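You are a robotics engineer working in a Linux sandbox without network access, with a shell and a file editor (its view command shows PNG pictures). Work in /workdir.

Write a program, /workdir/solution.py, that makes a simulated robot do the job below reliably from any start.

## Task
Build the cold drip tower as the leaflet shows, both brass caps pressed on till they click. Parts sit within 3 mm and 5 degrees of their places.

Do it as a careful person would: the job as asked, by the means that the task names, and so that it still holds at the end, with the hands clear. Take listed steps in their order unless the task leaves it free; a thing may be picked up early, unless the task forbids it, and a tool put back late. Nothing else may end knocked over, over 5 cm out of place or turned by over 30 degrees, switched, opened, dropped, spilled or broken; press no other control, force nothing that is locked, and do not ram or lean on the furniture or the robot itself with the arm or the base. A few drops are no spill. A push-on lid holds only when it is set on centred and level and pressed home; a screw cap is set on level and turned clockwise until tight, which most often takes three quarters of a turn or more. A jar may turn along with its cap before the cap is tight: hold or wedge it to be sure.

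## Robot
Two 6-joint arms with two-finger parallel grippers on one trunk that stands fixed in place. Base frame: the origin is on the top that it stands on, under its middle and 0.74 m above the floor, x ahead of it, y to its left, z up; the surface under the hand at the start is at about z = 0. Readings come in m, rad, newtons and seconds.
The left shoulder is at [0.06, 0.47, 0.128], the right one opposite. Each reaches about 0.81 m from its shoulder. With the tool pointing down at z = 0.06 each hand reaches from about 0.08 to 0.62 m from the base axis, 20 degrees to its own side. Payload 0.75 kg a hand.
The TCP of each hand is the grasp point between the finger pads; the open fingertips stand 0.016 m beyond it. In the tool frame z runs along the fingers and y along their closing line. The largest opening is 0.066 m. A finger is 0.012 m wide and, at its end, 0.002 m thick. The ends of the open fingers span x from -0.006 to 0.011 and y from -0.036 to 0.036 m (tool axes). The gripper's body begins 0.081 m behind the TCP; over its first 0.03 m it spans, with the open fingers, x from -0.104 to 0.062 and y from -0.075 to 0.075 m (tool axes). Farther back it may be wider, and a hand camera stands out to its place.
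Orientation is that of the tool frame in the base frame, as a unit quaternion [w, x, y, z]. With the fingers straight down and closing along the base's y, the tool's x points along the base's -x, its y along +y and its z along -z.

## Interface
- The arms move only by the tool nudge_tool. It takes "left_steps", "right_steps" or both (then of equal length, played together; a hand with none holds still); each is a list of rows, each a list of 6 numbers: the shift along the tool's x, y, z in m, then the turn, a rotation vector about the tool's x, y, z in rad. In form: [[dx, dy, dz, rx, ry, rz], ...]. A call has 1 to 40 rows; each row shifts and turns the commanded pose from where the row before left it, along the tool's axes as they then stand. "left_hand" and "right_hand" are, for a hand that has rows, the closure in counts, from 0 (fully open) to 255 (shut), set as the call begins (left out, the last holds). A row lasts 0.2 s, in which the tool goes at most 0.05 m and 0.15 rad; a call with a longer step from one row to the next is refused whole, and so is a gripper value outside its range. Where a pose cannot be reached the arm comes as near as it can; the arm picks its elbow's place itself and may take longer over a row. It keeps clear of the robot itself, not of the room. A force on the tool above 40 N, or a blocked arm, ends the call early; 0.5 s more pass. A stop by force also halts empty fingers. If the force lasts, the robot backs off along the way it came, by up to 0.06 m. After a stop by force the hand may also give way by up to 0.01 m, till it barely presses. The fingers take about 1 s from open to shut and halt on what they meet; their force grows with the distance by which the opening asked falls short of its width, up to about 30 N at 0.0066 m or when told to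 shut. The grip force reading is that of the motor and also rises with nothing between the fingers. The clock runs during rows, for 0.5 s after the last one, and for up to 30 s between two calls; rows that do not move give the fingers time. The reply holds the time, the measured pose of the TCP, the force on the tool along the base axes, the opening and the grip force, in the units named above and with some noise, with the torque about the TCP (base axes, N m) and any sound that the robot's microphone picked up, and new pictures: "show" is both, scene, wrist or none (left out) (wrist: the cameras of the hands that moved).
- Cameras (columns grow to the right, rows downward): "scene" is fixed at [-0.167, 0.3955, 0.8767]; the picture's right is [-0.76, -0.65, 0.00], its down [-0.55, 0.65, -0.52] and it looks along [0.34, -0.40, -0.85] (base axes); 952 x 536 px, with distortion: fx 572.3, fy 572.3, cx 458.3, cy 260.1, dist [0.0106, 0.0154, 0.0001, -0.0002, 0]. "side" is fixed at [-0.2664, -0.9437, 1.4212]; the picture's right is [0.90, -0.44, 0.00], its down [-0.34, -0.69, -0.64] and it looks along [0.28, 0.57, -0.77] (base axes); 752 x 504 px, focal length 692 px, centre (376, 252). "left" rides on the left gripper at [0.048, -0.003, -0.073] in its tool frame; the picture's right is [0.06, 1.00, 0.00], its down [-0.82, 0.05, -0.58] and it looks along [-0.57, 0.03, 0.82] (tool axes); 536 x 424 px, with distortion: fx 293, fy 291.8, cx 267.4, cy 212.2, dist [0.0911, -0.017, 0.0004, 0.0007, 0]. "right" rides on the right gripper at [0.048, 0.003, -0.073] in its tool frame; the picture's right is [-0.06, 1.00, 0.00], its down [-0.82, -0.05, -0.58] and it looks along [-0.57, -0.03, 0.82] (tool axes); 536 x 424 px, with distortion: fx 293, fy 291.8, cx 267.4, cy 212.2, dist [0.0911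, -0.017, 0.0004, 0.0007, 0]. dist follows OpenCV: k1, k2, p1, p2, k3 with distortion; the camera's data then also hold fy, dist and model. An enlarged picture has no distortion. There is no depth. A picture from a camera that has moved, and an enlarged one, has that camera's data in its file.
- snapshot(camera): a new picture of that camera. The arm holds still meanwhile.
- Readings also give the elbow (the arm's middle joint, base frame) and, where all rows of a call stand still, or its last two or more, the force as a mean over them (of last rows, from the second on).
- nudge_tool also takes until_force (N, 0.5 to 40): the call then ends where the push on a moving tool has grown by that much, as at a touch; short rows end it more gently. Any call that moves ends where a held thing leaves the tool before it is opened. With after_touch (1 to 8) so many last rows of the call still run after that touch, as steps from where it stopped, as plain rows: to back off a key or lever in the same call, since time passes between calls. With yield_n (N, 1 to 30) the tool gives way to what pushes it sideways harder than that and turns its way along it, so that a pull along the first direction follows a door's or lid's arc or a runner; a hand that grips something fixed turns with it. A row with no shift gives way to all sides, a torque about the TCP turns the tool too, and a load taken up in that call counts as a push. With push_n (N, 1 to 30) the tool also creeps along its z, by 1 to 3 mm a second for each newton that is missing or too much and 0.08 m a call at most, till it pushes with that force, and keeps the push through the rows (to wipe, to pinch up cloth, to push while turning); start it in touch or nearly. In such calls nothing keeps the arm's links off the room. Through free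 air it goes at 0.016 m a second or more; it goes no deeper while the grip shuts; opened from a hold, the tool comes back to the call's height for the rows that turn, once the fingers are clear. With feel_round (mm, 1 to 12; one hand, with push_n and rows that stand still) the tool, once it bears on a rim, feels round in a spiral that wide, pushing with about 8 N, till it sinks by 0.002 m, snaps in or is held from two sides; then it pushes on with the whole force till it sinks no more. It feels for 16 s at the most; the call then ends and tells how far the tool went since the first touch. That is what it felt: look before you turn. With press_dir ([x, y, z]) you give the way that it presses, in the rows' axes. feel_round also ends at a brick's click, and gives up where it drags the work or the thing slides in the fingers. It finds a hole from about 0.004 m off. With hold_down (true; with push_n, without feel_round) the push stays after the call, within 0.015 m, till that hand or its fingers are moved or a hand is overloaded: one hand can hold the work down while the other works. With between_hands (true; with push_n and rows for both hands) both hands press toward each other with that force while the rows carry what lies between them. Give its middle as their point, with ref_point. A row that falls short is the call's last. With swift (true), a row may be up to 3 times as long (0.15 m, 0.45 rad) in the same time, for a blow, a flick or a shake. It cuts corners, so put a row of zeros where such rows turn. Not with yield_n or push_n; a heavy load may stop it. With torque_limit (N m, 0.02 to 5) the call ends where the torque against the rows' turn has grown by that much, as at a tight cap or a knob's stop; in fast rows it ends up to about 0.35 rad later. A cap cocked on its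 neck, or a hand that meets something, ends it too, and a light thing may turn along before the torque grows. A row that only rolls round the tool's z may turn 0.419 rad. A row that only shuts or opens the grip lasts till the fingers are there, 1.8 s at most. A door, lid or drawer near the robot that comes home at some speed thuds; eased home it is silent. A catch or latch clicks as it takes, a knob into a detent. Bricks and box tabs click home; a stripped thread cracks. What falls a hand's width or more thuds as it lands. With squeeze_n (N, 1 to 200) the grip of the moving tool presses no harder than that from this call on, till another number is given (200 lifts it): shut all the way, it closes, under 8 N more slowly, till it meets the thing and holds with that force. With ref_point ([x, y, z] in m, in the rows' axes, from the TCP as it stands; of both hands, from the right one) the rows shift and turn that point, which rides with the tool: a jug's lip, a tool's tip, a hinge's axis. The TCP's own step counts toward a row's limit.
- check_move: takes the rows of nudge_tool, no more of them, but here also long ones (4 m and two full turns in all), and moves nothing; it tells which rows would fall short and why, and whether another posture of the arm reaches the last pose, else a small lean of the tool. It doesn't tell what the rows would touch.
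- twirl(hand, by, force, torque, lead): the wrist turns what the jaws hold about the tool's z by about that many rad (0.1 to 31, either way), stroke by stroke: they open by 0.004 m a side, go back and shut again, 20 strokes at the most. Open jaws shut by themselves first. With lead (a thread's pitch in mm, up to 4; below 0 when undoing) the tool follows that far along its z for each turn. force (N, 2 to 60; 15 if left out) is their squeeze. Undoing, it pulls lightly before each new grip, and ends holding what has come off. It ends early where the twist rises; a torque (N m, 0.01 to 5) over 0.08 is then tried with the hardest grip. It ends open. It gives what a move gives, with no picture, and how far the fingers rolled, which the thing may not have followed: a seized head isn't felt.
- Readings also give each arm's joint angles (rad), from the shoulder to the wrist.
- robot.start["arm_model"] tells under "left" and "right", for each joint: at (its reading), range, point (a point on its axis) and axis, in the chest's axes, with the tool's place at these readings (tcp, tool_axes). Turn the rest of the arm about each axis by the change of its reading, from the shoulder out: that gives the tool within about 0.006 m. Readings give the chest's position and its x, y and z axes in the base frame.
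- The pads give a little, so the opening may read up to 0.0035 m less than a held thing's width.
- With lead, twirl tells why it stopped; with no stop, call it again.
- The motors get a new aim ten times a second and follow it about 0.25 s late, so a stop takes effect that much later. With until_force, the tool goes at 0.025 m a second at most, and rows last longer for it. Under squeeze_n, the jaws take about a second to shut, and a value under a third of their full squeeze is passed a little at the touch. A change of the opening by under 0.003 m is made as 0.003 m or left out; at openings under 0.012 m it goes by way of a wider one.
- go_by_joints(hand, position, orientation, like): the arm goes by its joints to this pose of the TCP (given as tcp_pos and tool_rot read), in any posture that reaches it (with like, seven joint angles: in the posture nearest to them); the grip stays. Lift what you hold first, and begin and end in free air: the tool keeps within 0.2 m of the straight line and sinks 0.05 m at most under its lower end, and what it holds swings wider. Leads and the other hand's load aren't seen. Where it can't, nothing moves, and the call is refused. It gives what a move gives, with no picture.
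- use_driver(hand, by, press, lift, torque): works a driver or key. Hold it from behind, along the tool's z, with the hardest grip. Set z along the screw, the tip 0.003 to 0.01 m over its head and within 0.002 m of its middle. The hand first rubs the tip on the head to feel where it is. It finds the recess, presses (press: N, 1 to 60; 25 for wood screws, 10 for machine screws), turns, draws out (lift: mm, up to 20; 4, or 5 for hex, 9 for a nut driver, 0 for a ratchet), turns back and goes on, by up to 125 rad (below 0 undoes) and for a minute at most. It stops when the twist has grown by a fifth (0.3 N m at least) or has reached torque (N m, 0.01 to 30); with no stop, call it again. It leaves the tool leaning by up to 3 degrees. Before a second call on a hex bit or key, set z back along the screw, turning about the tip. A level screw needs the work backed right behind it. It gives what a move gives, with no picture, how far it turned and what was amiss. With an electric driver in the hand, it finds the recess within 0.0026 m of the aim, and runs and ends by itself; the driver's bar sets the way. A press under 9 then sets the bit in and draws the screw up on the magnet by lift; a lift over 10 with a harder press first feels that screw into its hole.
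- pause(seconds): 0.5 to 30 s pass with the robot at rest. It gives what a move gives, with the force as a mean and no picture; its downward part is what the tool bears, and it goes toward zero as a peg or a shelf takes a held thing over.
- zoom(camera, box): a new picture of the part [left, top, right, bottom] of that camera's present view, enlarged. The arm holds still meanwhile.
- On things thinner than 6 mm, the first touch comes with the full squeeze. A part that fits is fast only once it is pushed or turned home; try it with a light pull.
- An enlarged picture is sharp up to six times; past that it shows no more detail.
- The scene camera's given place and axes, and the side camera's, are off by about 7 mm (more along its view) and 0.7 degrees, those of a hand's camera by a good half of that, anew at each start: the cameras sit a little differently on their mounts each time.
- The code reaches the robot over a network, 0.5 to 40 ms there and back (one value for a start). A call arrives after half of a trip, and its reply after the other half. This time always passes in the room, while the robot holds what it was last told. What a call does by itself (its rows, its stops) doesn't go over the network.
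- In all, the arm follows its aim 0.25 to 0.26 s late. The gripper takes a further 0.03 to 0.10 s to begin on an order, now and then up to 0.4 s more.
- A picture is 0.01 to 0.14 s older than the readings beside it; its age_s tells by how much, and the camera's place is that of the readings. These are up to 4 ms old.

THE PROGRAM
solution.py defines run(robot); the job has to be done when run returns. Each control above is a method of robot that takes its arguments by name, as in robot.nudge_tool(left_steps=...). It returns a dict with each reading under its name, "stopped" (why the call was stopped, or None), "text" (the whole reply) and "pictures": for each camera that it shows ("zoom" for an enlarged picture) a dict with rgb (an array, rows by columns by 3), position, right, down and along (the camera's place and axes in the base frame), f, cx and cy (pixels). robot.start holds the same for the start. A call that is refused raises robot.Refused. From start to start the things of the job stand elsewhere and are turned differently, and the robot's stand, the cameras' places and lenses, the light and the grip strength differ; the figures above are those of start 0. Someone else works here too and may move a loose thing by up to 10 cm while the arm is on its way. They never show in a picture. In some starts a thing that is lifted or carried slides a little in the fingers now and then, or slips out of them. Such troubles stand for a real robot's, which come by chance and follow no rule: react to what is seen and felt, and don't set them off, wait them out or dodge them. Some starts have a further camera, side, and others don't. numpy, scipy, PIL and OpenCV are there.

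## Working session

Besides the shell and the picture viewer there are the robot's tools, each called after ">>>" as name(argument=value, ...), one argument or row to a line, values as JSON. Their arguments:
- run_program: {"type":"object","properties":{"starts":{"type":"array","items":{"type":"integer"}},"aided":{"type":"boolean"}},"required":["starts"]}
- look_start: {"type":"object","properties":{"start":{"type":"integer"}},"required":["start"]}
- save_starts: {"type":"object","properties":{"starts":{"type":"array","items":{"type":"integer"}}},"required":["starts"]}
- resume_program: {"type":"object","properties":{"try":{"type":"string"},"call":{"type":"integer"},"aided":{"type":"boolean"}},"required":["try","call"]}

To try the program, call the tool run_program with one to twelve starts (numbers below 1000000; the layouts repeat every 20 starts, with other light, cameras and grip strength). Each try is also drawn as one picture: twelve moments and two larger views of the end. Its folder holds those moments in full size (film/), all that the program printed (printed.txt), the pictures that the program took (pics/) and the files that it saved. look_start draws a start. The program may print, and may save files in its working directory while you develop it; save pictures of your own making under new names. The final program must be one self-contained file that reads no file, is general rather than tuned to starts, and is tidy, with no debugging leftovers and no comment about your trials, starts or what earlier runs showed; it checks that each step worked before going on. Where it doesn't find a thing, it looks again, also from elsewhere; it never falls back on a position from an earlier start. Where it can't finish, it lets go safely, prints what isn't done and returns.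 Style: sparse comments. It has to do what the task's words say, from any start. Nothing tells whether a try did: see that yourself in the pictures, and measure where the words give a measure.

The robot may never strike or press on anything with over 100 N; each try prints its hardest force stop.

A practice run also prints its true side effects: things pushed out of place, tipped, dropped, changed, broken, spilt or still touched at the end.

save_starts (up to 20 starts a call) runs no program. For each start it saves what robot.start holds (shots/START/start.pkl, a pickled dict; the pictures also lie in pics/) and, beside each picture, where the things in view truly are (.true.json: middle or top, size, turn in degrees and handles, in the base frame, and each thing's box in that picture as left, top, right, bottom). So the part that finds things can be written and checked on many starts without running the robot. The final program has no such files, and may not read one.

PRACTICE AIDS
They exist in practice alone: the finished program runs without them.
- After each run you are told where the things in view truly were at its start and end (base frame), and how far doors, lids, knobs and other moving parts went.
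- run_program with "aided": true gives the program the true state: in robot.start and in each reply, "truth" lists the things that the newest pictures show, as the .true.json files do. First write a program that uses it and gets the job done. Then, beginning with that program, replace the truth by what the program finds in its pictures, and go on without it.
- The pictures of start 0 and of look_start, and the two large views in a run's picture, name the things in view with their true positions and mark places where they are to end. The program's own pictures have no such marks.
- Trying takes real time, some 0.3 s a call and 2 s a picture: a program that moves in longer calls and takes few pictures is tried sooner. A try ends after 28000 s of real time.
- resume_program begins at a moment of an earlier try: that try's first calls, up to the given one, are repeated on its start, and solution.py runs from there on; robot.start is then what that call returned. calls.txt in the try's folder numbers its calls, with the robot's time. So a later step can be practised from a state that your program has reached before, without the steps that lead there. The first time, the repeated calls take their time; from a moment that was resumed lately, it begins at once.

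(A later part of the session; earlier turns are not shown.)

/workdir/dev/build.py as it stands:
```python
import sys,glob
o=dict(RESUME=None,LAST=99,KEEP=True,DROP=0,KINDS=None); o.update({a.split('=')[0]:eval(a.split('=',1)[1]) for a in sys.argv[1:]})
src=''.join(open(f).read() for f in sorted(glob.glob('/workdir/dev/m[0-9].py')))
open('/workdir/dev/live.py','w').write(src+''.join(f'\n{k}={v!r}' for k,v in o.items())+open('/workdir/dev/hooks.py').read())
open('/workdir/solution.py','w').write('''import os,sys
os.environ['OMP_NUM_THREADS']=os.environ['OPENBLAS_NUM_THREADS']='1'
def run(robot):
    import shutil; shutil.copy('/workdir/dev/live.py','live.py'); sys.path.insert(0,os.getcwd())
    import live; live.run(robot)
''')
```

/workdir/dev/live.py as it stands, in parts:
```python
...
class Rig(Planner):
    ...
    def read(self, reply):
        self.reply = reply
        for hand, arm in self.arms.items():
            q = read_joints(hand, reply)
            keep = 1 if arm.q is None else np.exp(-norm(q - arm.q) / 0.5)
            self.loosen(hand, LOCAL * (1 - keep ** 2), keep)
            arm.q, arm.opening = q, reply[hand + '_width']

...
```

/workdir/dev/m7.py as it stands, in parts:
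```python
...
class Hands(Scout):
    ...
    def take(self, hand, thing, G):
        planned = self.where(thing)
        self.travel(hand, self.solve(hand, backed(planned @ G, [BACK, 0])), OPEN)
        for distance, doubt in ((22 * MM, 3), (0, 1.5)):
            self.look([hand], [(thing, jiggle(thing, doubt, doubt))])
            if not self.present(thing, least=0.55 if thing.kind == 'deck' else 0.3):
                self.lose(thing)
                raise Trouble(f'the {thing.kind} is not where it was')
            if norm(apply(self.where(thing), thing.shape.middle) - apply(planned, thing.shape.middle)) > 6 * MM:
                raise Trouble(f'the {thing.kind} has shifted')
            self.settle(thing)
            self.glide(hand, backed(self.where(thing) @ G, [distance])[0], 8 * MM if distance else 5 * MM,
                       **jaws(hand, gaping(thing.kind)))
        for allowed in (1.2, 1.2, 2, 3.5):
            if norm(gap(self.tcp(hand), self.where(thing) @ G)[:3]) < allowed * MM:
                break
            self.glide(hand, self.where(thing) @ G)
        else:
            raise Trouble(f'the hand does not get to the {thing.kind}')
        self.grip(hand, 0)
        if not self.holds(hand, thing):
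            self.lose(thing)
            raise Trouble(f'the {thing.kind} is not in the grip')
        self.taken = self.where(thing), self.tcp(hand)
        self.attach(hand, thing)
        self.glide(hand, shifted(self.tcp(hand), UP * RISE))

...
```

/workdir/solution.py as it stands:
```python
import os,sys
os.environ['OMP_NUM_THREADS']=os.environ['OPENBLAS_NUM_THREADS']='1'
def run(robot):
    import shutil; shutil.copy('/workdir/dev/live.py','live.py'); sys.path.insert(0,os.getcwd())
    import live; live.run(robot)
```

```bash
cd /workdir; cat runs/022_start63/log.txt | cut -c1-260
```

```text
 take right white lid at [249.9 171.1 9.7] lean 0 tilt 0.50
  look 6 c60 t101  r:whitel0.78
  look 7 c62 t104  r:whitel0.76
    glide gap [1.8 0.1 -0.3] [-0.2 -0.4 0.3] F [-3.4 -7.6 0.1] dq [-1.1 5.9 -11.3 -6.8 7.6 -4.2] q [1.2 0.9 0.8 0.2 0.9 -0.3] cmd-q [1.0 -1.6 -29.7 2.5 5.5 -1.5]
    glide gap [-1.2 -0.9 0.0] [-0.2 -0.1 -0.2] F [-3.7 -9.0 -0.5] dq [3.0 -5.2 8.8 -7.3 -1.9 8.3] q [1.2 0.9 0.8 0.2 0.9 -0.3] cmd-q [-1.1 -9.7 -15.2 -5.9 3.2 1.3]
    glide gap [-0.3 2.8 3.8] [0.8 -0.1 -0.3] F [3.2 9.5 -0.5] dq [1.9 -1.7 -5.4 0.5 -6.9 6.1] q [1.2 0.9 0.8 0.2 0.9 -0.3] cmd-q [3.4 -49.3 -3.1 -1.7 -2.8 6.8]
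    glide gap [-0.7 -1.6 -4.9] [-0.3 0.1 -0.2] F [0.8 1.4 -1.7] dq [0.6 -0.2 15.1 -0.6 -9.6 3.0] q [1.2 0.9 0.8 0.2 0.9 -0.3] cmd-q [3.1 -48.6 -4.5 -2.6 -8.0 6.7]
  TROUBLE the hand does not get to the white lid
    glide gap [-0.8 -0.9 1.0] [-0.2 0.0 0.0] F [0.2 4.2 -1.3] dq [1.0 -3.1 1.3 -0.8 4.4 1.3] q [1.2 0.7 0.9 0.2 1.1 -0.3] cmd-q [-1.8 -48.2 -11.1 -0.7 5.6 3.2]
 take left white lid at [250.0 171.1 9.8] lean 0 tilt 0.25
  look 8 c72 t122  l:whitel0.72
  look 9 c74 t124  l:whitel0.77
    glide gap [-0.5 1.4 0.9] [0.1 -0.2 0.1] F [0.6 -0.3 2.1] dq [1.5 -6.7 5.3 -7.9 -0.5 8.1] q [0.9 0.1 2.2 0.2 0.6 -0.4] cmd-q [5.0 -6.5 3.1 -8.9 -5.3 9.7]
    glide gap [1.2 1.1 0.6] [0.2 -0.0 0.1] F [1.5 -2.3 -1.6] dq [-3.4 -1.0 -2.0 -4.5 5.9 1.6] q [1.0 0.1 2.2 0.2 0.6 -0.4] cmd-q [0.9 -30.5 -1.6 -3.9 0.8 0.8]
  gripped width 44.7 force 33.2 inhand [6.8 0.0 22.1] ax [-14.1 -0.0 -55.5]
  look 10 c83 t140  inhand [6.3 0.1 21.4] ax [-14.1 0.0 -55.5] off [-0.6 0.9 46.4] [0.0 -0.2] l:whitel0.73 r:whitel0.57
   steer [20.0]  -> [0.9 2.6 19.2] [-0.1 -0.2] F [0.7 -1.7 1.9]
   steer [11.0]  -> [-0.4 0.3 11.0] [-0.2 -0.2] F [1.2 -1.1 1.1]
  look 11 c87 t144  inhand [6.3 0.2 21.5] ax [-14.1 -0.1 -55.5] off [-0.5 0.1 10.8] [-0.1 -0.4] l:whitel0.74 r:whitel0.57
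   steer [4.8]  -> [0.3 0.8 5.3] [0.1 -0.1] F [0.6 -1.4 0.6]
   steer [-0.7]  -> [1.1 0.4 0.2] [0.1 -0.0] F [0.4 -0.4 5.5]
    glide gap [-0.4 0.4 -2.3] [0.2 0.0 -0.3] F [-0.6 -0.1 -2.9] dq [0.3 0.8 5.7 -0.0 -3.0 -5.8] q [1.1 0.5 1.1 0.0 1.3 0.1] cmd-q [2.0 -46.7 -10.9 0.1 3.0 0.0]
  look 12 c93 t150  l:whitel0.64 r:whitel0.62
 SITS True white lid [0.4 0.4 0.2] 0.4 0.63
FILL 2 dark post call 93 cpu 7
```

```bash
cd /workdir; sed -i 's/for allowed in (1.2, 1.2, 2, 3.5):/for allowed in (1.2, 1.6, 2.2, 3.5):/' dev/m7.py; for r in runs/020_*; do echo == $r; tail -1 $r/printed.txt | cut -c1-150; python3 - $r <<'E'
import sys,re
L=open(sys.argv[1]+'/log.txt').read().split('\n')
for i,l in enumerate(L):
    if l.startswith('  DROP'):
        nxt=[x for x in L[i+1:] if x.startswith((' take','FILL',' SITS','  TROUBLE there','  TROUBLE it is'))][:1]
        print(l[7:60].ljust(55),nxt[0][:80] if nxt else '')
E
done; grep -l "left the tool" runs/0*/log.txt | wc -l; ls -d runs/0* | wc -l;  grep -h -B6 "!!.*left the tool" runs/0*/log.txt | grep -E "gripped|!!| take" | cut -c1-110
```

```text
== runs/020_start20
Not in place: deck, cap, cap, glass, needle, blue lid
deck [385.4 -235.2 122.3] call 136                       take right deck at [385.2 -235.5 9.7] lean 0 tilt 0.00
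chamber [191.6 58.6 118.8] call 196                      take left chamber at [136.5 14.4 25.0] lean 92 tilt 1.60
pale post [248.6 -269.3 122.5] call 385                  take right pale post at [255.4 -277.8 20.9] lean 90 tilt 1.05
deck [387.4 -47.8 35.5] call 486                         take right deck at [387.2 -47.1 -0.1] lean 0 tilt 0.00
== runs/020_start21
The tower is built and both caps have clicked.
deck [257.7 29.2 166.6] call 134                         take left deck at [228.2 87.3 7.1] lean 6 tilt 0.25
plunger [297.4 241.2 52.1] call 214                      take left plunger at [297.2 242.2 10.2] lean 0 tilt 0.50
pale post [368.3 -371.9 67.0] call 301                   take right pale post at [367.9 -313.3 10.1] lean 0 tilt 0.50
cap [312.4 400.0 60.3] call 433                          take left cap at [311.0 400.8 9.9] lean 92 tilt 1.05
needle [365.9 -394.7 60.0] call 516                      take right needle at [366.9 -392.1 9.9] lean 0 tilt 0.50
blue lid [281.8 -160.7 230.3] call 585                   take right blue lid at [273.9 -114.4 -0.3] lean 0 tilt 0.50
== runs/020_start22
The tower is built and both caps have clicked.
dark post [366.7 283.1 141.3] call 90                    take left dark post at [365.1 283.7 9.9] lean 0 tilt 0.50
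pale post [370.0 -355.7 44.2] call 317                   take right pale post at [368.4 -356.2 9.9] lean 0 tilt 0.25
cap [380.4 53.5 45.9] call 424                           take left cap at [368.5 4.0 11.1] lean 97 tilt 1.90
blue lid [336.4 -308.6 155.9] call 580                   take right blue lid at [299.2 -311.6 9.6] lean 0 tilt 0.50
== runs/020_start23
Not in place: plunger, needle, blue lid
dark post [414.3 98.9 85.5] call 88                      take left dark post at [415.8 96.2 -0.1] lean 0 tilt 0.50
chamber [394.7 196.5 100.7] call 194                     take left chamber at [270.8 69.9 24.3] lean 91 tilt 1.35
plunger [327.3 110.2 152.7] call 254                      TROUBLE there is no way to take it
cap [435.0 144.5 124.6] call 474                         take left cap at [433.7 144.3 9.9] lean 0 tilt 0.50
glass [191.3 -119.3 119.2] call 563                      take right glass at [176.9 -62.4 29.0] lean 91 tilt 1.60
needle [370.7 -170.2 287.0] call 661                      TROUBLE there is no way to take it
== runs/020_start24
The tower is built and both caps have clicked.
white lid [207.6 78.3 85.8] call 66                      take right white lid at [214.6 61.3 22.8] lean 9 tilt 0.25
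plunger [294.2 340.9 34.2] call 214                      take left plunger at [293.8 340.8 10.3] lean 0 tilt 0.25
pale post [387.2 -244.5 85.3] call 324                   take right pale post at [388.3 -243.0 10.0] lean 0 tilt 0.25
== runs/020_start26
The tower is built and both caps have clicked.
white lid [273.6 71.0 43.4] call 65                      take right white lid at [273.3 71.2 10.0] lean 0 tilt 0.50
dark post [367.0 142.5 58.3] call 126                    take left dark post at [367.5 140.6 9.9] lean 0 tilt 0.50
pale post [373.1 -462.3 66.5] call 368                   take right pale post at [368.3 -402.5 10.0] lean 0 tilt 0.25
deck [318.1 54.1 50.7] call 450                          take right deck at [317.7 54.0 9.9] lean 0 tilt 0.25
cap [472.5 -122.5 265.5] call 571                        take right cap at [414.7 -2.5 -0.2] lean 0 tilt 0.50
6
87
 take left cap at [396.8 259.7 21.7] lean 88 tilt 0.90
  gripped width 18.7 force 32.7 inhand [12.8 -0.0 16.1] ax [-44.8 0.0 -35.8]
   !! 342 nudge_tool stopped in row 12 (left hand): the held thing left the tool; the commanded pose is now th
 take right glass at [268.6 -223.2 9.6] lean 0 tilt 0.50
  gripped width 57.1 force 33.1 inhand [24.9 -0.0 50.1] ax [-26.9 0.0 -50.6]
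   !! 403 nudge_tool stopped in row 6 (right hand): the held thing left the tool; the commanded pose is now th
 take right deck at [387.2 -47.1 -0.1] lean 0 tilt 0.00
  gripped width 55.1 force 32.8 inhand [4.1 0.0 22.4] ax [-0.1 -0.0 -57.3]
   !! 524 nudge_tool stopped in row 25 (right hand): the held thing left the tool; the commanded pose is now t
 take left chamber at [252.7 347.0 23.5] lean 90 tilt 0.90
  gripped width 46.6 force 31.1 inhand [38.3 -0.0 32.4] ax [-44.9 0.0 -35.6]
   !! 190 nudge_tool stopped in row 6 (left hand): the held thing left the tool; the commanded pose is now the
 take right deck at [317.7 54.0 9.9] lean 0 tilt 0.25
  gripped width 55.1 force 31.9 inhand [6.1 0.0 19.3] ax [-14.1 -0.0 -55.5]
   !! 488 nudge_tool stopped in row 4 (right hand): the held thing left the tool; the commanded pose is now th
 take right needle at [353.2 -416.2 0.7] lean 0 tilt 0.50
  gripped width 11.3 force 33.2 inhand [40.0 -0.0 75.3] ax [-27.6 0.0 -50.2]
   !! 390 nudge_tool stopped in row 6 (right hand): the held thing left the tool; the commanded pose is now th
 take left carafe at [363.5 197.4 10.4] lean 1 tilt 0.25
  gripped width 55.1 force 33.1 inhand [12.9 0.0 43.9] ax [-14.3 -0.0 -55.5]
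   !! 46 nudge_tool stopped in row 6 (left hand): the held thing left the tool; the commanded pose is now the 
```

```bash
cd /workdir; cat dev/m[1-7].py > solution.py; python3 -m py_compile solution.py && wc solution.py; df -h /workdir | tail -1; du -sh runs
```

```text
 1802 11083 87987 solution.py
/dev/vda        252G   11G   71G  14% /
8.9G	runs
```

>>> run_program(
  starts=[71,74],
)

```text
start 71: the program ran to its end; ended at 744 s after 500 calls; force stops 0; side effects: none; picture: runs/023_start71/film.png
truly, at the start (base frame, m): drip tower base middle [0.265, -0.014, 0.017], turned -64.0 degrees; long dark post middle [0.361, 0.34, 0.064], turned -88.0 degrees; short pale post middle [0.368, -0.31, 0.057], turned -90.0 degrees; wooden deck middle [0.432, 0.277, 0.015], turned -88.0 degrees; long dark post middle [0.363, 0.28, 0.064], turned -88.0 degrees; short pale post middle [0.368, -0.37, 0.057], turned -90.0 degrees; wooden deck middle [0.436, -0.305, 0.015], turned -90.0 degrees; glass carafe middle [0.362, 0.179, 0.04], turned -88.0 degrees; white carafe lid middle [0.183, 0.223, 0.012], turned 179.0 degrees; amber coffee chamber middle [0.296, 0.313, 0.037], turned -89.0 degrees; filter plunger middle [0.29, 0.227, 0.037], turned -88.0 degrees; black chamber lid middle [0.211, 0.299, 0.017], turned 103.0 degrees; blue water glass middle [0.268, -0.22, 0.04], turned -90.0 degrees; drip needle middle [0.33, -0.378, 0.051], turned -173.0 degrees; blue lid middle [0.268, -0.33, 0.017], turned -90.0 degrees; brass cap middle [0.39, 0.107, 0.01], turned -1.0 degrees
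truly, at the end (base frame, m): drip tower base middle [0.265, -0.014, 0.017], turned -64.0 degrees; long dark post middle [0.296, -0.078, 0.074], turned -99.0 degrees; short pale post middle [0.233, 0.052, 0.161], turned -6.0 degrees; wooden deck middle [0.265, -0.013, 0.109], turned -64.0 degrees; long dark post middle [0.233, 0.051, 0.074], turned -126.0 degrees; short pale post middle [0.296, -0.078, 0.161], turned -52.0 degrees; wooden deck middle [0.264, -0.013, 0.189], turned -64.0 degrees; glass carafe middle [0.266, -0.014, 0.044], turned -106.0 degrees; white carafe lid middle [0.266, -0.014, 0.075], turned -68.0 degrees; amber coffee chamber middle [0.264, -0.013, 0.129], turned -122.0 degrees; filter plunger middle [0.264, -0.013, 0.145], turned -140.0 degrees; black chamber lid middle [0.264, -0.013, 0.157], turned 161.0 degrees; blue water glass middle [0.264, -0.013, 0.212], turned -102.0 degrees; drip needle middle [0.264, -0.013, 0.219], turned -150.0 degrees; blue lid middle [0.264, -0.014, 0.243], turned -130.0 degrees; brass cap middle [0.296, -0.078, 0.205], turned 2.0 degrees
cap: the move was cut short: stopped in row 10 (left hand): the held thing left the tool; the commanded pose is now the measured one
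cap: the hand does not get to the cap
The tower is built and both caps have clicked.

start 74: the program ran to its end; ended at 650 s after 444 calls; force stops 0; side effects: none; picture: runs/023_start74/film.png
truly, at the start (base frame, m): drip tower base middle [0.23, -0.007, 0.017], turned -99.0 degrees; long dark post middle [0.368, 0.33, 0.064], turned -90.0 degrees; short pale post middle [0.368, -0.31, 0.057], turned -90.0 degrees; wooden deck middle [0.465, 0.315, 0.015], turned 109.0 degrees; long dark post middle [0.368, 0.27, 0.064], turned -90.0 degrees; short pale post middle [0.368, -0.37, 0.057], turned -90.0 degrees; wooden deck middle [0.436, -0.305, 0.015], turned -90.0 degrees; glass carafe middle [0.363, 0.17, 0.04], turned -90.0 degrees; white carafe lid middle [0.191, 0.24, 0.013], turned 72.0 degrees; amber coffee chamber middle [0.305, 0.428, 0.024], turned -3.0 degrees; filter plunger middle [0.307, 0.258, 0.037], turned -172.0 degrees; black chamber lid middle [0.216, 0.327, 0.017], turned -126.0 degrees; blue water glass middle [0.177, -0.158, 0.03], turned 89.0 degrees; drip needle middle [0.278, -0.393, 0.051], turned -95.0 degrees; blue lid middle [0.267, -0.294, 0.017], turned -124.0 degrees; brass cap middle [0.306, 0.162, 0.021], turned 151.0 degrees
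truly, at the end (base frame, m): drip tower base middle [0.23, -0.007, 0.017], turned -99.0 degrees; long dark post middle [0.218, -0.078, 0.074], turned 179.0 degrees; short pale post middle [0.219, -0.078, 0.161], turned -54.0 degrees; wooden deck middle [0.231, -0.006, 0.109], turned 81.0 degrees; long dark post middle [0.242, 0.064, 0.074], turned -129.0 degrees; short pale post middle [0.242, 0.064, 0.161], turned 10.0 degrees; wooden deck middle [0.231, -0.007, 0.189], turned -99.0 degrees; glass carafe middle [0.23, -0.007, 0.044], turned -137.0 degrees; white carafe lid middle [0.23, -0.008, 0.075], turned 168.0 degrees; amber coffee chamber middle [0.23, -0.005, 0.129], turned 63.0 degrees; filter plunger middle [0.23, -0.006, 0.145], turned 126.0 degrees; black chamber lid middle [0.23, -0.005, 0.157], turned -52.0 degrees; blue water glass middle [0.23, -0.006, 0.212], turned 54.0 degrees; drip needle middle [0.23, -0.006, 0.219], turned 29.0 degrees; blue lid middle [0.229, -0.006, 0.243], turned -140.0 degrees; brass cap middle [0.242, 0.064, 0.205], turned 134.0 degrees
The tower is built and both caps have clicked.
```

```bash
cd /workdir; rm -f runs/00*/l*.pkl runs/01[0-8]*/l*.pkl; cd dev; python3 build.py
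```

```text
(no output)
```

>>> run_program(
  starts=[75,79,80,81,82,83,84,85,86,87,88,89],
)

```text
start 75: the program ran to its end; ended at 663 s after 445 calls; force stops 0; side effects: none; picture: runs/024_start75/film.png
truly, at the start (base frame, m): drip tower base middle [0.329, -0.068, 0.017], turned -10.0 degrees; long dark post middle [0.368, 0.33, 0.064], turned -90.0 degrees; short pale post middle [0.368, -0.31, 0.057], turned -90.0 degrees; wooden deck middle [0.436, 0.265, 0.015], turned -90.0 degrees; long dark post middle [0.368, 0.27, 0.064], turned -90.0 degrees; short pale post middle [0.368, -0.37, 0.057], turned -90.0 degrees; wooden deck middle [0.461, -0.367, 0.015], turned -111.0 degrees; glass carafe middle [0.378, 0.103, 0.037], turned 28.0 degrees; white carafe lid middle [0.267, 0.182, 0.017], turned -81.0 degrees; amber coffee chamber middle [0.293, 0.325, 0.037], turned -90.0 degrees; filter plunger middle [0.293, 0.245, 0.037], turned -90.0 degrees; black chamber lid middle [0.205, 0.268, 0.017], turned 158.0 degrees; blue water glass middle [0.268, -0.22, 0.04], turned -90.0 degrees; drip needle middle [0.325, -0.222, 0.051], turned -8.0 degrees; blue lid middle [0.279, -0.304, 0.017], turned -96.0 degrees; brass cap middle [0.441, 0.118, 0.021], turned 96.0 degrees
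truly, at the end (base frame, m): drip tower base middle [0.329, -0.068, 0.017], turned -10.0 degrees; long dark post middle [0.4, -0.081, 0.074], turned -151.0 degrees; short pale post middle [0.258, -0.055, 0.161], turned -57.0 degrees; wooden deck middle [0.33, -0.068, 0.109], turned -11.0 degrees; long dark post middle [0.258, -0.055, 0.074], turned -136.0 degrees; short pale post middle [0.399, -0.081, 0.161], turned -63.0 degrees; wooden deck middle [0.329, -0.068, 0.189], turned 169.0 degrees; glass carafe middle [0.328, -0.069, 0.044], turned 50.0 degrees; white carafe lid middle [0.329, -0.069, 0.075], turned -66.0 degrees; amber coffee chamber middle [0.329, -0.068, 0.129], turned -173.0 degrees; filter plunger middle [0.329, -0.068, 0.145], turned -146.0 degrees; black chamber lid middle [0.329, -0.069, 0.157], turned -148.0 degrees; blue water glass middle [0.329, -0.068, 0.212], turned -63.0 degrees; drip needle middle [0.329, -0.067, 0.219], turned 20.0 degrees; blue lid middle [0.33, -0.067, 0.243], turned -17.0 degrees; brass cap middle [0.258, -0.055, 0.205], turned 31.0 degrees
The tower is built and both caps have clicked.

start 79: the program ran to its end; ended at 928 s after 554 calls; force stops 0; side effects: none; picture: runs/024_start79/film.png
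truly, at the start (base frame, m): drip tower base middle [0.333, -0.022, 0.017], turned 107.0 degrees; long dark post middle [0.368, 0.33, 0.064], turned -90.0 degrees; short pale post middle [0.368, -0.31, 0.057], turned -90.0 degrees; wooden deck middle [0.436, 0.265, 0.015], turned -90.0 degrees; long dark post middle [0.368, 0.27, 0.064], turned -90.0 degrees; short pale post middle [0.368, -0.37, 0.057], turned -90.0 degrees; wooden deck middle [0.436, -0.305, 0.015], turned -90.0 degrees; glass carafe middle [0.363, 0.17, 0.04], turned -90.0 degrees; white carafe lid middle [0.147, 0.238, 0.007], turned 167.0 degrees; amber coffee chamber middle [0.293, 0.325, 0.037], turned -90.0 degrees; filter plunger middle [0.293, 0.245, 0.037], turned -90.0 degrees; black chamber lid middle [0.197, 0.324, 0.015], turned 122.0 degrees; blue water glass middle [0.184, -0.096, 0.03], turned 173.0 degrees; drip needle middle [0.281, -0.41, 0.041], turned 179.0 degrees; blue lid middle [0.331, -0.205, 0.017], turned 171.0 degrees; brass cap middle [0.306, 0.167, 0.021], turned 108.0 degrees
truly, at the end (base frame, m): drip tower base middle [0.333, -0.022, 0.017], turned 107.0 degrees; long dark post middle [0.353, -0.091, 0.074], turned -151.0 degrees; short pale post middle [0.312, 0.047, 0.161], turned -36.0 degrees; wooden deck middle [0.333, -0.022, 0.109], turned -74.0 degrees; long dark post middle [0.312, 0.047, 0.074], turned -105.0 degrees; short pale post middle [0.353, -0.09, 0.161], turned -58.0 degrees; wooden deck middle [0.332, -0.022, 0.189], turned -74.0 degrees; glass carafe middle [0.334, -0.023, 0.044], turned -113.0 degrees; white carafe lid middle [0.334, -0.023, 0.075], turned -127.0 degrees; amber coffee chamber middle [0.333, -0.023, 0.129], turned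 -126.0 degrees; filter plunger middle [0.334, -0.023, 0.145], turned -144.0 degrees; black chamber lid middle [0.333, -0.022, 0.157], turned -104.0 degrees; blue water glass middle [0.332, -0.022, 0.212], turned 115.0 degrees; drip needle middle [0.333, -0.022, 0.219], turned 152.0 degrees; blue lid middle [0.333, -0.023, 0.243], turned 134.0 degrees; brass cap middle [0.312, 0.047, 0.205], turned 53.0 degrees
dark post: the move was cut short: stopped in row 8 (left hand): the held thing left the tool; the commanded pose is now the measured one
blue lid: the blue lid is not where it was
The tower is built and both caps have clicked.

start 80: the program ran to its end; ended at 880 s after 522 calls; force stops 0; side effects: none; picture: runs/024_start80/film.png
truly, at the start (base frame, m): drip tower base middle [0.186, -0.062, 0.017], turned -9.0 degrees; long dark post middle [0.318, 0.33, 0.064], turned -90.0 degrees; short pale post middle [0.318, -0.31, 0.057], turned -90.0 degrees; wooden deck middle [0.386, 0.265, 0.015], turned -90.0 degrees; long dark post middle [0.318, 0.27, 0.064], turned -90.0 degrees; short pale post middle [0.318, -0.37, 0.057], turned -90.0 degrees; wooden deck middle [0.384, -0.233, 0.015], turned 88.0 degrees; glass carafe middle [0.327, 0.099, 0.037], turned 5.0 degrees; white carafe lid middle [0.176, 0.228, 0.017], turned 79.0 degrees; amber coffee chamber middle [0.212, 0.351, 0.037], turned 123.0 degrees; filter plunger middle [0.244, 0.196, 0.037], turned -97.0 degrees; black chamber lid middle [0.124, 0.298, 0.007], turned -166.0 degrees; blue water glass middle [0.218, -0.22, 0.04], turned -90.0 degrees; drip needle middle [0.291, -0.225, 0.051], turned -32.0 degrees; blue lid middle [0.241, -0.34, 0.017], turned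 -90.0 degrees; brass cap middle [0.399, 0.105, 0.011], turned 115.0 degrees
truly, at the end (base frame, m): drip tower base middle [0.186, -0.062, 0.017], turned -9.0 degrees; long dark post middle [0.257, -0.073, 0.074], turned -153.0 degrees; short pale post middle [0.115, -0.051, 0.161], turned 37.0 degrees; wooden deck middle [0.186, -0.062, 0.189], turned -9.0 degrees; long dark post middle [0.115, -0.051, 0.074], turned 112.0 degrees; short pale post middle [0.257, -0.072, 0.161], turned -53.0 degrees; wooden deck middle [0.186, -0.062, 0.109], turned 172.0 degrees; glass carafe middle [0.186, -0.061, 0.044], turned 43.0 degrees; white carafe lid middle [0.186, -0.061, 0.075], turned 90.0 degrees; amber coffee chamber middle [0.187, -0.062, 0.129], turned -49.0 degrees; filter plunger middle [0.187, -0.063, 0.145], turned -111.0 degrees; black chamber lid middle [0.186, -0.062, 0.157], turned -103.0 degrees; blue water glass middle [0.185, -0.062, 0.212], turned -55.0 degrees; drip needle middle [0.185, -0.063, 0.219], turned 41.0 degrees; blue lid middle [0.186, -0.062, 0.243], turned 52.0 degrees; brass cap middle [0.115, -0.051, 0.205], turned 67.0 degrees
carafe: the carafe is not where it was
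The tower is built and both caps have clicked.

start 81: the program ran to its end; ended at 778 s after 492 calls; force stops 0; side effects: none; picture: runs/024_start81/film.png
truly, at the start (base frame, m): drip tower base middle [0.245, -0.008, 0.017], turned -149.0 degrees; long dark post middle [0.368, 0.33, 0.064], turned -90.0 degrees; short pale post middle [0.368, -0.31, 0.057], turned -90.0 degrees; wooden deck middle [0.436, 0.265, 0.015], turned -90.0 degrees; long dark post middle [0.368, 0.27, 0.064], turned -90.0 degrees; short pale post middle [0.368, -0.37, 0.057], turned -90.0 degrees; wooden deck middle [0.469, -0.4, 0.014], turned 115.0 degrees; glass carafe middle [0.363, 0.17, 0.04], turned -90.0 degrees; white carafe lid middle [0.147, 0.3, 0.007], turned -120.0 degrees; amber coffee chamber middle [0.288, 0.36, 0.037], turned -81.0 degrees; filter plunger middle [0.293, 0.245, 0.037], turned -90.0 degrees; black chamber lid middle [0.272, 0.18, 0.017], turned 151.0 degrees; blue water glass middle [0.268, -0.22, 0.04], turned -90.0 degrees; drip needle middle [0.353, -0.413, 0.041], turned -75.0 degrees; blue lid middle [0.285, -0.391, 0.017], turned 138.0 degrees; brass cap middle [0.397, 0.099, 0.01], turned -3.0 degrees
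truly, at the end (base frame, m): drip tower base middle [0.245, -0.008, 0.017], turned -149.0 degrees; long dark post middle [0.184, -0.045, 0.074], turned -167.0 degrees; short pale post middle [0.184, -0.046, 0.161], turned -2.0 degrees; wooden deck middle [0.245, -0.007, 0.109], turned -149.0 degrees; long dark post middle [0.307, 0.03, 0.074], turned -128.0 degrees; short pale post middle [0.306, 0.03, 0.161], turned -78.0 degrees; wooden deck middle [0.245, -0.007, 0.189], turned -148.0 degrees; glass carafe middle [0.245, -0.007, 0.044], turned -132.0 degrees; white carafe lid middle [0.246, -0.007, 0.075], turned -26.0 degrees; amber coffee chamber middle [0.247, -0.008, 0.129], turned -140.0 degrees; filter plunger middle [0.247, -0.008, 0.145], turned -81.0 degrees; black chamber lid middle [0.246, -0.008, 0.157], turned 128.0 degrees; blue water glass middle [0.245, -0.008, 0.212], turned -115.0 degrees; drip needle middle [0.245, -0.009, 0.219], turned -52.0 degrees; blue lid middle [0.244, -0.008, 0.243], turned -90.0 degrees; brass cap middle [0.184, -0.046, 0.205], turned -41.0 degrees
glass: the move was cut short: stopped in row 6 (right hand): the held thing left the tool; the commanded pose is now the measured one
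The tower is built and both caps have clicked.

start 82: the program ran to its end; ended at 787 s after 499 calls; force stops 0; side effects: none; picture: runs/024_start82/film.png
truly, at the start (base frame, m): drip tower base middle [0.234, -0.057, 0.017], turned 147.0 degrees; long dark post middle [0.368, 0.28, 0.064], turned -90.0 degrees; short pale post middle [0.368, -0.36, 0.057], turned -90.0 degrees; wooden deck middle [0.436, 0.215, 0.015], turned -90.0 degrees; long dark post middle [0.368, 0.22, 0.064], turned -90.0 degrees; short pale post middle [0.368, -0.42, 0.057], turned -90.0 degrees; wooden deck middle [0.436, -0.355, 0.015], turned -90.0 degrees; glass carafe middle [0.363, 0.12, 0.04], turned -90.0 degrees; white carafe lid middle [0.229, 0.103, 0.017], turned 13.0 degrees; amber coffee chamber middle [0.257, 0.371, 0.024], turned -4.0 degrees; filter plunger middle [0.293, 0.195, 0.037], turned -90.0 degrees; black chamber lid middle [0.144, 0.214, 0.007], turned 154.0 degrees; blue water glass middle [0.147, -0.211, 0.03], turned -31.0 degrees; drip needle middle [0.384, -0.21, 0.051], turned -134.0 degrees; blue lid middle [0.302, -0.444, 0.017], turned 1.0 degrees; brass cap middle [0.381, 0.04, 0.01], turned 7.0 degrees
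truly, at the end (base frame, m): drip tower base middle [0.234, -0.057, 0.017], turned 147.0 degrees; long dark post middle [0.174, -0.018, 0.074], turned -147.0 degrees; short pale post middle [0.174, -0.018, 0.161], turned 18.0 degrees; wooden deck middle [0.234, -0.058, 0.109], turned -33.0 degrees; long dark post middle [0.294, -0.096, 0.074], turned -147.0 degrees; short pale post middle [0.294, -0.096, 0.161], turned -49.0 degrees; wooden deck middle [0.234, -0.057, 0.189], turned -33.0 degrees; glass carafe middle [0.234, -0.057, 0.044], turned -108.0 degrees; white carafe lid middle [0.233, -0.057, 0.075], turned 5.0 degrees; amber coffee chamber middle [0.234, -0.057, 0.129], turned -15.0 degrees; filter plunger middle [0.234, -0.058, 0.145], turned -160.0 degrees; black chamber lid middle [0.234, -0.058, 0.157], turned -146.0 degrees; blue water glass middle [0.234, -0.057, 0.212], turned -61.0 degrees; drip needle middle [0.234, -0.057, 0.219], turned -119.0 degrees; blue lid middle [0.234, -0.057, 0.243], turned 139.0 degrees; brass cap middle [0.294, -0.096, 0.205], turned 29.0 degrees
carafe: the carafe is not where it was
chamber: the move was cut short: stopped in row 6 (left hand): the held thing left the tool; the commanded pose is now the measured one
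The tower is built and both caps have clicked.

start 83: the program ran to its end; ended at 738 s after 469 calls; force stops 0; side effects: none; picture: runs/024_start83/film.png
truly, at the start (base frame, m): drip tower base middle [0.338, -0.024, 0.017], turned -44.0 degrees; long dark post middle [0.368, 0.33, 0.064], turned -90.0 degrees; short pale post middle [0.368, -0.31, 0.057], turned -90.0 degrees; wooden deck middle [0.436, 0.265, 0.015], turned -90.0 degrees; long dark post middle [0.368, 0.27, 0.064], turned -90.0 degrees; short pale post middle [0.368, -0.37, 0.057], turned -90.0 degrees; wooden deck middle [0.474, -0.383, 0.014], turned -60.0 degrees; glass carafe middle [0.337, 0.146, 0.04], turned 26.0 degrees; white carafe lid middle [0.253, 0.17, 0.017], turned -90.0 degrees; amber coffee chamber middle [0.303, 0.43, 0.024], turned 1.0 degrees; filter plunger middle [0.293, 0.245, 0.037], turned -90.0 degrees; black chamber lid middle [0.182, 0.236, 0.009], turned -118.0 degrees; blue water glass middle [0.163, -0.144, 0.03], turned 116.0 degrees; drip needle middle [0.261, -0.411, 0.041], turned -54.0 degrees; blue lid middle [0.296, -0.224, 0.017], turned -118.0 degrees; brass cap middle [0.436, 0.142, 0.021], turned -90.0 degrees
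truly, at the end (base frame, m): drip tower base middle [0.338, -0.024, 0.017], turned -44.0 degrees; long dark post middle [0.287, 0.027, 0.074], turned -130.0 degrees; short pale post middle [0.39, -0.073, 0.161], turned -63.0 degrees; wooden deck middle [0.338, -0.023, 0.189], turned -44.0 degrees; long dark post middle [0.39, -0.074, 0.074], turned -137.0 degrees; short pale post middle [0.287, 0.027, 0.161], turned -31.0 degrees; wooden deck middle [0.338, -0.023, 0.109], turned 136.0 degrees; glass carafe middle [0.338, -0.024, 0.044], turned 23.0 degrees; white carafe lid middle [0.338, -0.024, 0.075], turned -133.0 degrees; amber coffee chamber middle [0.338, -0.023, 0.129], turned 133.0 degrees; filter plunger middle [0.338, -0.023, 0.145], turned -142.0 degrees; black chamber lid middle [0.339, -0.023, 0.157], turned -9.0 degrees; blue water glass middle [0.339, -0.023, 0.212], turned 52.0 degrees; drip needle middle [0.339, -0.023, 0.219], turned 77.0 degrees; blue lid middle [0.338, -0.022, 0.243], turned -63.0 degrees; brass cap middle [0.287, 0.027, 0.205], turned -141.0 degrees
plunger: the move was cut short: stopped in row 6 (left hand): the held thing left the tool; the commanded pose is now the measured one
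The tower is built and both caps have clicked.

start 84: the program ran to its end; ended at 701 s after 444 calls; force stops 0; side effects: none; picture: runs/024_start84/film.png
truly, at the start (base frame, m): drip tower base middle [0.266, 0.039, 0.017], turned 141.0 degrees; long dark post middle [0.368, 0.38, 0.064], turned -90.0 degrees; short pale post middle [0.368, -0.26, 0.057], turned -90.0 degrees; wooden deck middle [0.436, 0.315, 0.015], turned -90.0 degrees; long dark post middle [0.368, 0.32, 0.064], turned -90.0 degrees; short pale post middle [0.368, -0.32, 0.057], turned -90.0 degrees; wooden deck middle [0.436, -0.255, 0.015], turned -90.0 degrees; glass carafe middle [0.365, 0.198, 0.04], turned -90.0 degrees; white carafe lid middle [0.141, 0.263, 0.007], turned 105.0 degrees; amber coffee chamber middle [0.267, 0.481, 0.024], turned 174.0 degrees; filter plunger middle [0.297, 0.34, 0.037], turned 67.0 degrees; black chamber lid middle [0.224, 0.276, 0.017], turned -117.0 degrees; blue water glass middle [0.268, -0.126, 0.04], turned 170.0 degrees; drip needle middle [0.316, -0.19, 0.051], turned 104.0 degrees; blue lid middle [0.293, -0.278, 0.017], turned -7.0 degrees; brass cap middle [0.305, 0.232, 0.021], turned 73.0 degrees
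truly, at the end (base frame, m): drip tower base middle [0.266, 0.039, 0.017], turned 141.0 degrees; long dark post middle [0.322, -0.007, 0.074], turned -137.0 degrees; short pale post middle [0.321, -0.007, 0.161], turned -76.0 degrees; wooden deck middle [0.266, 0.039, 0.189], turned -40.0 degrees; long dark post middle [0.211, 0.084, 0.074], turned -145.0 degrees; short pale post middle [0.21, 0.084, 0.161], turned 21.0 degrees; wooden deck middle [0.267, 0.039, 0.109], turned 141.0 degrees; glass carafe middle [0.267, 0.039, 0.044], turned -111.0 degrees; white carafe lid middle [0.268, 0.038, 0.075], turned -167.0 degrees; amber coffee chamber middle [0.266, 0.039, 0.129], turned -16.0 degrees; filter plunger middle [0.265, 0.038, 0.145], turned 44.0 degrees; black chamber lid middle [0.265, 0.039, 0.157], turned -75.0 degrees; blue water glass middle [0.265, 0.039, 0.212], turned 136.0 degrees; drip needle middle [0.265, 0.039, 0.219], turned 87.0 degrees; blue lid middle [0.266, 0.039, 0.243], turned -35.0 degrees; brass cap middle [0.321, -0.007, 0.205], turned 4.0 degrees
The tower is built and both caps have clicked.

start 85: the program ran to its end; ended at 758 s after 470 calls; force stops 0; side effects: none; picture: runs/024_start85/film.png
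truly, at the start (base frame, m): drip tower base middle [0.305, -0.037, 0.017], turned 89.0 degrees; long dark post middle [0.368, 0.33, 0.064], turned -90.0 degrees; short pale post middle [0.368, -0.31, 0.057], turned -90.0 degrees; wooden deck middle [0.436, 0.265, 0.015], turned -90.0 degrees; long dark post middle [0.368, 0.27, 0.064], turned -90.0 degrees; short pale post middle [0.368, -0.37, 0.057], turned -90.0 degrees; wooden deck middle [0.48, -0.399, 0.011], turned 60.0 degrees; glass carafe middle [0.363, 0.17, 0.04], turned -90.0 degrees; white carafe lid middle [0.258, 0.132, 0.017], turned 47.0 degrees; amber coffee chamber middle [0.228, 0.431, 0.024], turned 0.0 degrees; filter plunger middle [0.308, 0.312, 0.037], turned -25.0 degrees; black chamber lid middle [0.183, 0.304, 0.009], turned -45.0 degrees; blue water glass middle [0.173, -0.142, 0.03], turned -64.0 degrees; drip needle middle [0.337, -0.232, 0.051], turned -11.0 degrees; blue lid middle [0.263, -0.404, 0.017], turned 134.0 degrees; brass cap middle [0.436, 0.142, 0.021], turned -90.0 degrees
truly, at the end (base frame, m): drip tower base middle [0.305, -0.037, 0.017], turned 89.0 degrees; long dark post middle [0.307, 0.035, 0.074], turned -137.0 degrees; short pale post middle [0.307, 0.035, 0.161], turned -15.0 degrees; wooden deck middle [0.305, -0.037, 0.189], turned -91.0 degrees; long dark post middle [0.304, -0.109, 0.074], turned -149.0 degrees; short pale post middle [0.304, -0.109, 0.161], turned -44.0 degrees; wooden deck middle [0.306, -0.038, 0.109], turned 89.0 degrees; glass carafe middle [0.306, -0.038, 0.044], turned -103.0 degrees; white carafe lid middle [0.306, -0.037, 0.075], turned 1.0 degrees; amber coffee chamber middle [0.306, -0.038, 0.129], turned -150.0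 degrees; filter plunger middle [0.305, -0.038, 0.145], turned -93.0 degrees; black chamber lid middle [0.305, -0.038, 0.157], turned 59.0 degrees; blue water glass middle [0.305, -0.037, 0.212], turned -115.0 degrees; drip needle middle [0.305, -0.036, 0.219], turned 34.0 degrees; blue lid middle [0.305, -0.037, 0.243], turned 76.0 degrees; brass cap middle [0.307, 0.035, 0.205], turned -132.0 degrees
cap: the cap is not where it was
The tower is built and both caps have clicked.

start 86: the program ran to its end; ended at 753 s after 466 calls; force stops 0; side effects: none; picture: runs/024_start86/film.png
truly, at the start (base frame, m): drip tower base middle [0.256, -0.118, 0.017], turned -169.0 degrees; long dark post middle [0.368, 0.23, 0.064], turned -90.0 degrees; short pale post middle [0.368, -0.41, 0.057], turned -90.0 degrees; wooden deck middle [0.436, 0.165, 0.015], turned -90.0 degrees; long dark post middle [0.368, 0.17, 0.064], turned -90.0 degrees; short pale post middle [0.368, -0.47, 0.057], turned -90.0 degrees; wooden deck middle [0.436, -0.405, 0.015], turned -90.0 degrees; glass carafe middle [0.363, 0.07, 0.04], turned -90.0 degrees; white carafe lid middle [0.279, 0.065, 0.017], turned -45.0 degrees; amber coffee chamber middle [0.302, 0.257, 0.037], turned 23.0 degrees; filter plunger middle [0.304, 0.157, 0.037], turned 34.0 degrees; black chamber lid middle [0.182, 0.229, 0.009], turned 30.0 degrees; blue water glass middle [0.156, -0.241, 0.03], turned 61.0 degrees; drip needle middle [0.331, -0.373, 0.051], turned -93.0 degrees; blue lid middle [0.271, -0.408, 0.017], turned 83.0 degrees; brass cap middle [0.45, -0.003, 0.01], turned -4.0 degrees
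truly, at the end (base frame, m): drip tower base middle [0.256, -0.118, 0.017], turned -169.0 degrees; long dark post middle [0.186, -0.131, 0.074], turned 159.0 degrees; short pale post middle [0.186, -0.131, 0.161], turned 2.0 degrees; wooden deck middle [0.257, -0.117, 0.189], turned 10.0 degrees; long dark post middle [0.327, -0.105, 0.074], turned -132.0 degrees; short pale post middle [0.328, -0.104, 0.161], turned -38.0 degrees; wooden deck middle [0.257, -0.117, 0.109], turned -170.0 degrees; glass carafe middle [0.257, -0.117, 0.044], turned -169.0 degrees; white carafe lid middle [0.256, -0.117, 0.075], turned -33.0 degrees; amber coffee chamber middle [0.257, -0.117, 0.129], turned -66.0 degrees; filter plunger middle [0.258, -0.117, 0.145], turned 40.0 degrees; black chamber lid middle [0.256, -0.117, 0.157], turned 127.0 degrees; blue water glass middle [0.257, -0.117, 0.212], turned -1.0 degrees; drip needle middle [0.258, -0.117, 0.219], turned -86.0 degrees; blue lid middle [0.257, -0.117, 0.243], turned 39.0 degrees; brass cap middle [0.186, -0.131, 0.205], turned 122.0 degrees
The tower is built and both caps have clicked.

start 87: the program ran to its end; ended at 677 s after 444 calls; force stops 0; side effects: none; picture: runs/024_start87/film.png
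truly, at the start (base frame, m): drip tower base middle [0.298, -0.017, 0.017], turned 143.0 degrees; long dark post middle [0.368, 0.33, 0.064], turned -90.0 degrees; short pale post middle [0.368, -0.31, 0.057], turned -90.0 degrees; wooden deck middle [0.427, 0.346, 0.015], turned 91.0 degrees; long dark post middle [0.368, 0.27, 0.064], turned -90.0 degrees; short pale post middle [0.368, -0.37, 0.057], turned -90.0 degrees; wooden deck middle [0.436, -0.305, 0.015], turned -90.0 degrees; glass carafe middle [0.325, 0.155, 0.04], turned 25.0 degrees; white carafe lid middle [0.234, 0.179, 0.017], turned 115.0 degrees; amber coffee chamber middle [0.293, 0.325, 0.037], turned -90.0 degrees; filter plunger middle [0.31, 0.259, 0.037], turned 57.0 degrees; black chamber lid middle [0.204, 0.311, 0.017], turned 116.0 degrees; blue water glass middle [0.271, -0.197, 0.04], turned 139.0 degrees; drip needle middle [0.397, -0.158, 0.051], turned 27.0 degrees; blue lid middle [0.286, -0.379, 0.017], turned 11.0 degrees; brass cap middle [0.436, 0.142, 0.021], turned -90.0 degrees
truly, at the end (base frame, m): drip tower base middle [0.298, -0.017, 0.017], turned 143.0 degrees; long dark post middle [0.356, -0.061, 0.074], turned -115.0 degrees; short pale post middle [0.356, -0.06, 0.161], turned -75.0 degrees; wooden deck middle [0.299, -0.017, 0.189], turned 144.0 degrees; long dark post middle [0.24, 0.025, 0.074], turned -131.0 degrees; short pale post middle [0.24, 0.025, 0.161], turned -36.0 degrees; wooden deck middle [0.299, -0.018, 0.109], turned 144.0 degrees; glass carafe middle [0.298, -0.019, 0.044], turned 15.0 degrees; white carafe lid middle [0.298, -0.019, 0.075], turned 135.0 degrees; amber coffee chamber middle [0.299, -0.019, 0.129], turned -124.0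 degrees; filter plunger middle [0.299, -0.019, 0.145], turned 66.0 degrees; black chamber lid middle [0.299, -0.019, 0.157], turned -169.0 degrees; blue water glass middle [0.298, -0.016, 0.212], turned -180.0 degrees; drip needle middle [0.299, -0.016, 0.219], turned 30.0 degrees; blue lid middle [0.298, -0.016, 0.243], turned -36.0 degrees; brass cap middle [0.24, 0.025, 0.205], turned -85.0 degrees
Not in place: plunger

start 88: the program ran to its end; ended at 676 s after 444 calls; force stops 0; side effects: none; picture: runs/024_start88/film.png
truly, at the start (base frame, m): drip tower base middle [0.249, 0.031, 0.017], turned -42.0 degrees; long dark post middle [0.318, 0.38, 0.064], turned -90.0 degrees; short pale post middle [0.318, -0.26, 0.057], turned -90.0 degrees; wooden deck middle [0.407, 0.375, 0.015], turned -107.0 degrees; long dark post middle [0.318, 0.32, 0.064], turned -90.0 degrees; short pale post middle [0.318, -0.32, 0.057], turned -90.0 degrees; wooden deck middle [0.415, -0.336, 0.014], turned -91.0 degrees; glass carafe middle [0.287, 0.222, 0.04], turned -168.0 degrees; white carafe lid middle [0.174, 0.274, 0.017], turned 59.0 degrees; amber coffee chamber middle [0.221, 0.479, 0.024], turned 1.0 degrees; filter plunger middle [0.243, 0.295, 0.037], turned -90.0 degrees; black chamber lid middle [0.101, 0.263, 0.007], turned -82.0 degrees; blue water glass middle [0.214, -0.128, 0.04], turned 31.0 degrees; drip needle middle [0.376, -0.113, 0.051], turned -55.0 degrees; blue lid middle [0.254, -0.261, 0.017], turned 75.0 degrees; brass cap middle [0.364, 0.212, 0.021], turned -95.0 degrees
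truly, at the end (base frame, m): drip tower base middle [0.249, 0.031, 0.017], turned -42.0 degrees; long dark post middle [0.302, -0.017, 0.074], turned -143.0 degrees; short pale post middle [0.196, 0.08, 0.161], turned 16.0 degrees; wooden deck middle [0.249, 0.032, 0.189], turned 137.0 degrees; long dark post middle [0.195, 0.079, 0.074], turned -149.0 degrees; short pale post middle [0.302, -0.017, 0.161], turned -65.0 degrees; wooden deck middle [0.249, 0.031, 0.109], turned -42.0 degrees; glass carafe middle [0.249, 0.031, 0.044], turned 174.0 degrees; white carafe lid middle [0.249, 0.031, 0.075], turned 109.0 degrees; amber coffee chamber middle [0.248, 0.031, 0.129], turned -162.0 degrees; filter plunger middle [0.248, 0.03, 0.145], turned -117.0 degrees; black chamber lid middle [0.248, 0.031, 0.157], turned 26.0 degrees; blue water glass middle [0.249, 0.032, 0.212], turned 16.0 degrees; drip needle middle [0.249, 0.033, 0.219], turned -64.0 degrees; blue lid middle [0.249, 0.032, 0.243], turned 48.0 degrees; brass cap middle [0.302, -0.017, 0.205], turned -175.0 degrees
The tower is built and both caps have clicked.

start 89: the program ran to its end; ended at 671 s after 439 calls; force stops 0; side effects: none; picture: runs/024_start89/film.png
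truly, at the start (base frame, m): drip tower base middle [0.255, -0.027, 0.017], turned 46.0 degrees; long dark post middle [0.368, 0.33, 0.064], turned -90.0 degrees; short pale post middle [0.366, -0.307, 0.057], turned -88.0 degrees; wooden deck middle [0.436, 0.265, 0.015], turned -90.0 degrees; long dark post middle [0.368, 0.27, 0.064], turned -90.0 degrees; short pale post middle [0.368, -0.367, 0.057], turned -88.0 degrees; wooden deck middle [0.434, -0.3, 0.015], turned -88.0 degrees; glass carafe middle [0.355, 0.134, 0.04], turned -172.0 degrees; white carafe lid middle [0.225, 0.268, 0.017], turned -36.0 degrees; amber coffee chamber middle [0.306, 0.429, 0.024], turned 175.0 degrees; filter plunger middle [0.233, 0.348, 0.037], turned 84.0 degrees; black chamber lid middle [0.146, 0.263, 0.007], turned -65.0 degrees; blue water glass middle [0.263, -0.22, 0.04], turned -88.0 degrees; drip needle middle [0.381, -0.168, 0.051], turned 175.0 degrees; blue lid middle [0.282, -0.348, 0.017], turned 167.0 degrees; brass cap middle [0.331, 0.231, 0.021], turned 46.0 degrees
truly, at the end (base frame, m): drip tower base middle [0.255, -0.027, 0.017], turned 46.0 degrees; long dark post middle [0.205, -0.079, 0.074], turned 171.0 degrees; short pale post middle [0.205, -0.079, 0.161], turned -15.0 degrees; wooden deck middle [0.255, -0.028, 0.109], turned -134.0 degrees; long dark post middle [0.305, 0.024, 0.074], turned -114.0 degrees; short pale post middle [0.305, 0.024, 0.161], turned -57.0 degrees; wooden deck middle [0.255, -0.027, 0.189], turned -134.0 degrees; glass carafe middle [0.255, -0.028, 0.044], turned 169.0 degrees; white carafe lid middle [0.255, -0.028, 0.075], turned -26.0 degrees; amber coffee chamber middle [0.254, -0.028, 0.129], turned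 -20.0 degrees; filter plunger middle [0.254, -0.028, 0.145], turned -35.0 degrees; black chamber lid middle [0.255, -0.028, 0.157], turned 34.0 degrees; blue water glass middle [0.255, -0.028, 0.212], turned -77.0 degrees; drip needle middle [0.255, -0.027, 0.219], turned -143.0 degrees; blue lid middle [0.255, -0.028, 0.243], turned -77.0 degrees; brass cap middle [0.305, 0.024, 0.205], turned -15.0 degrees
The tower is built and both caps have clicked.
```

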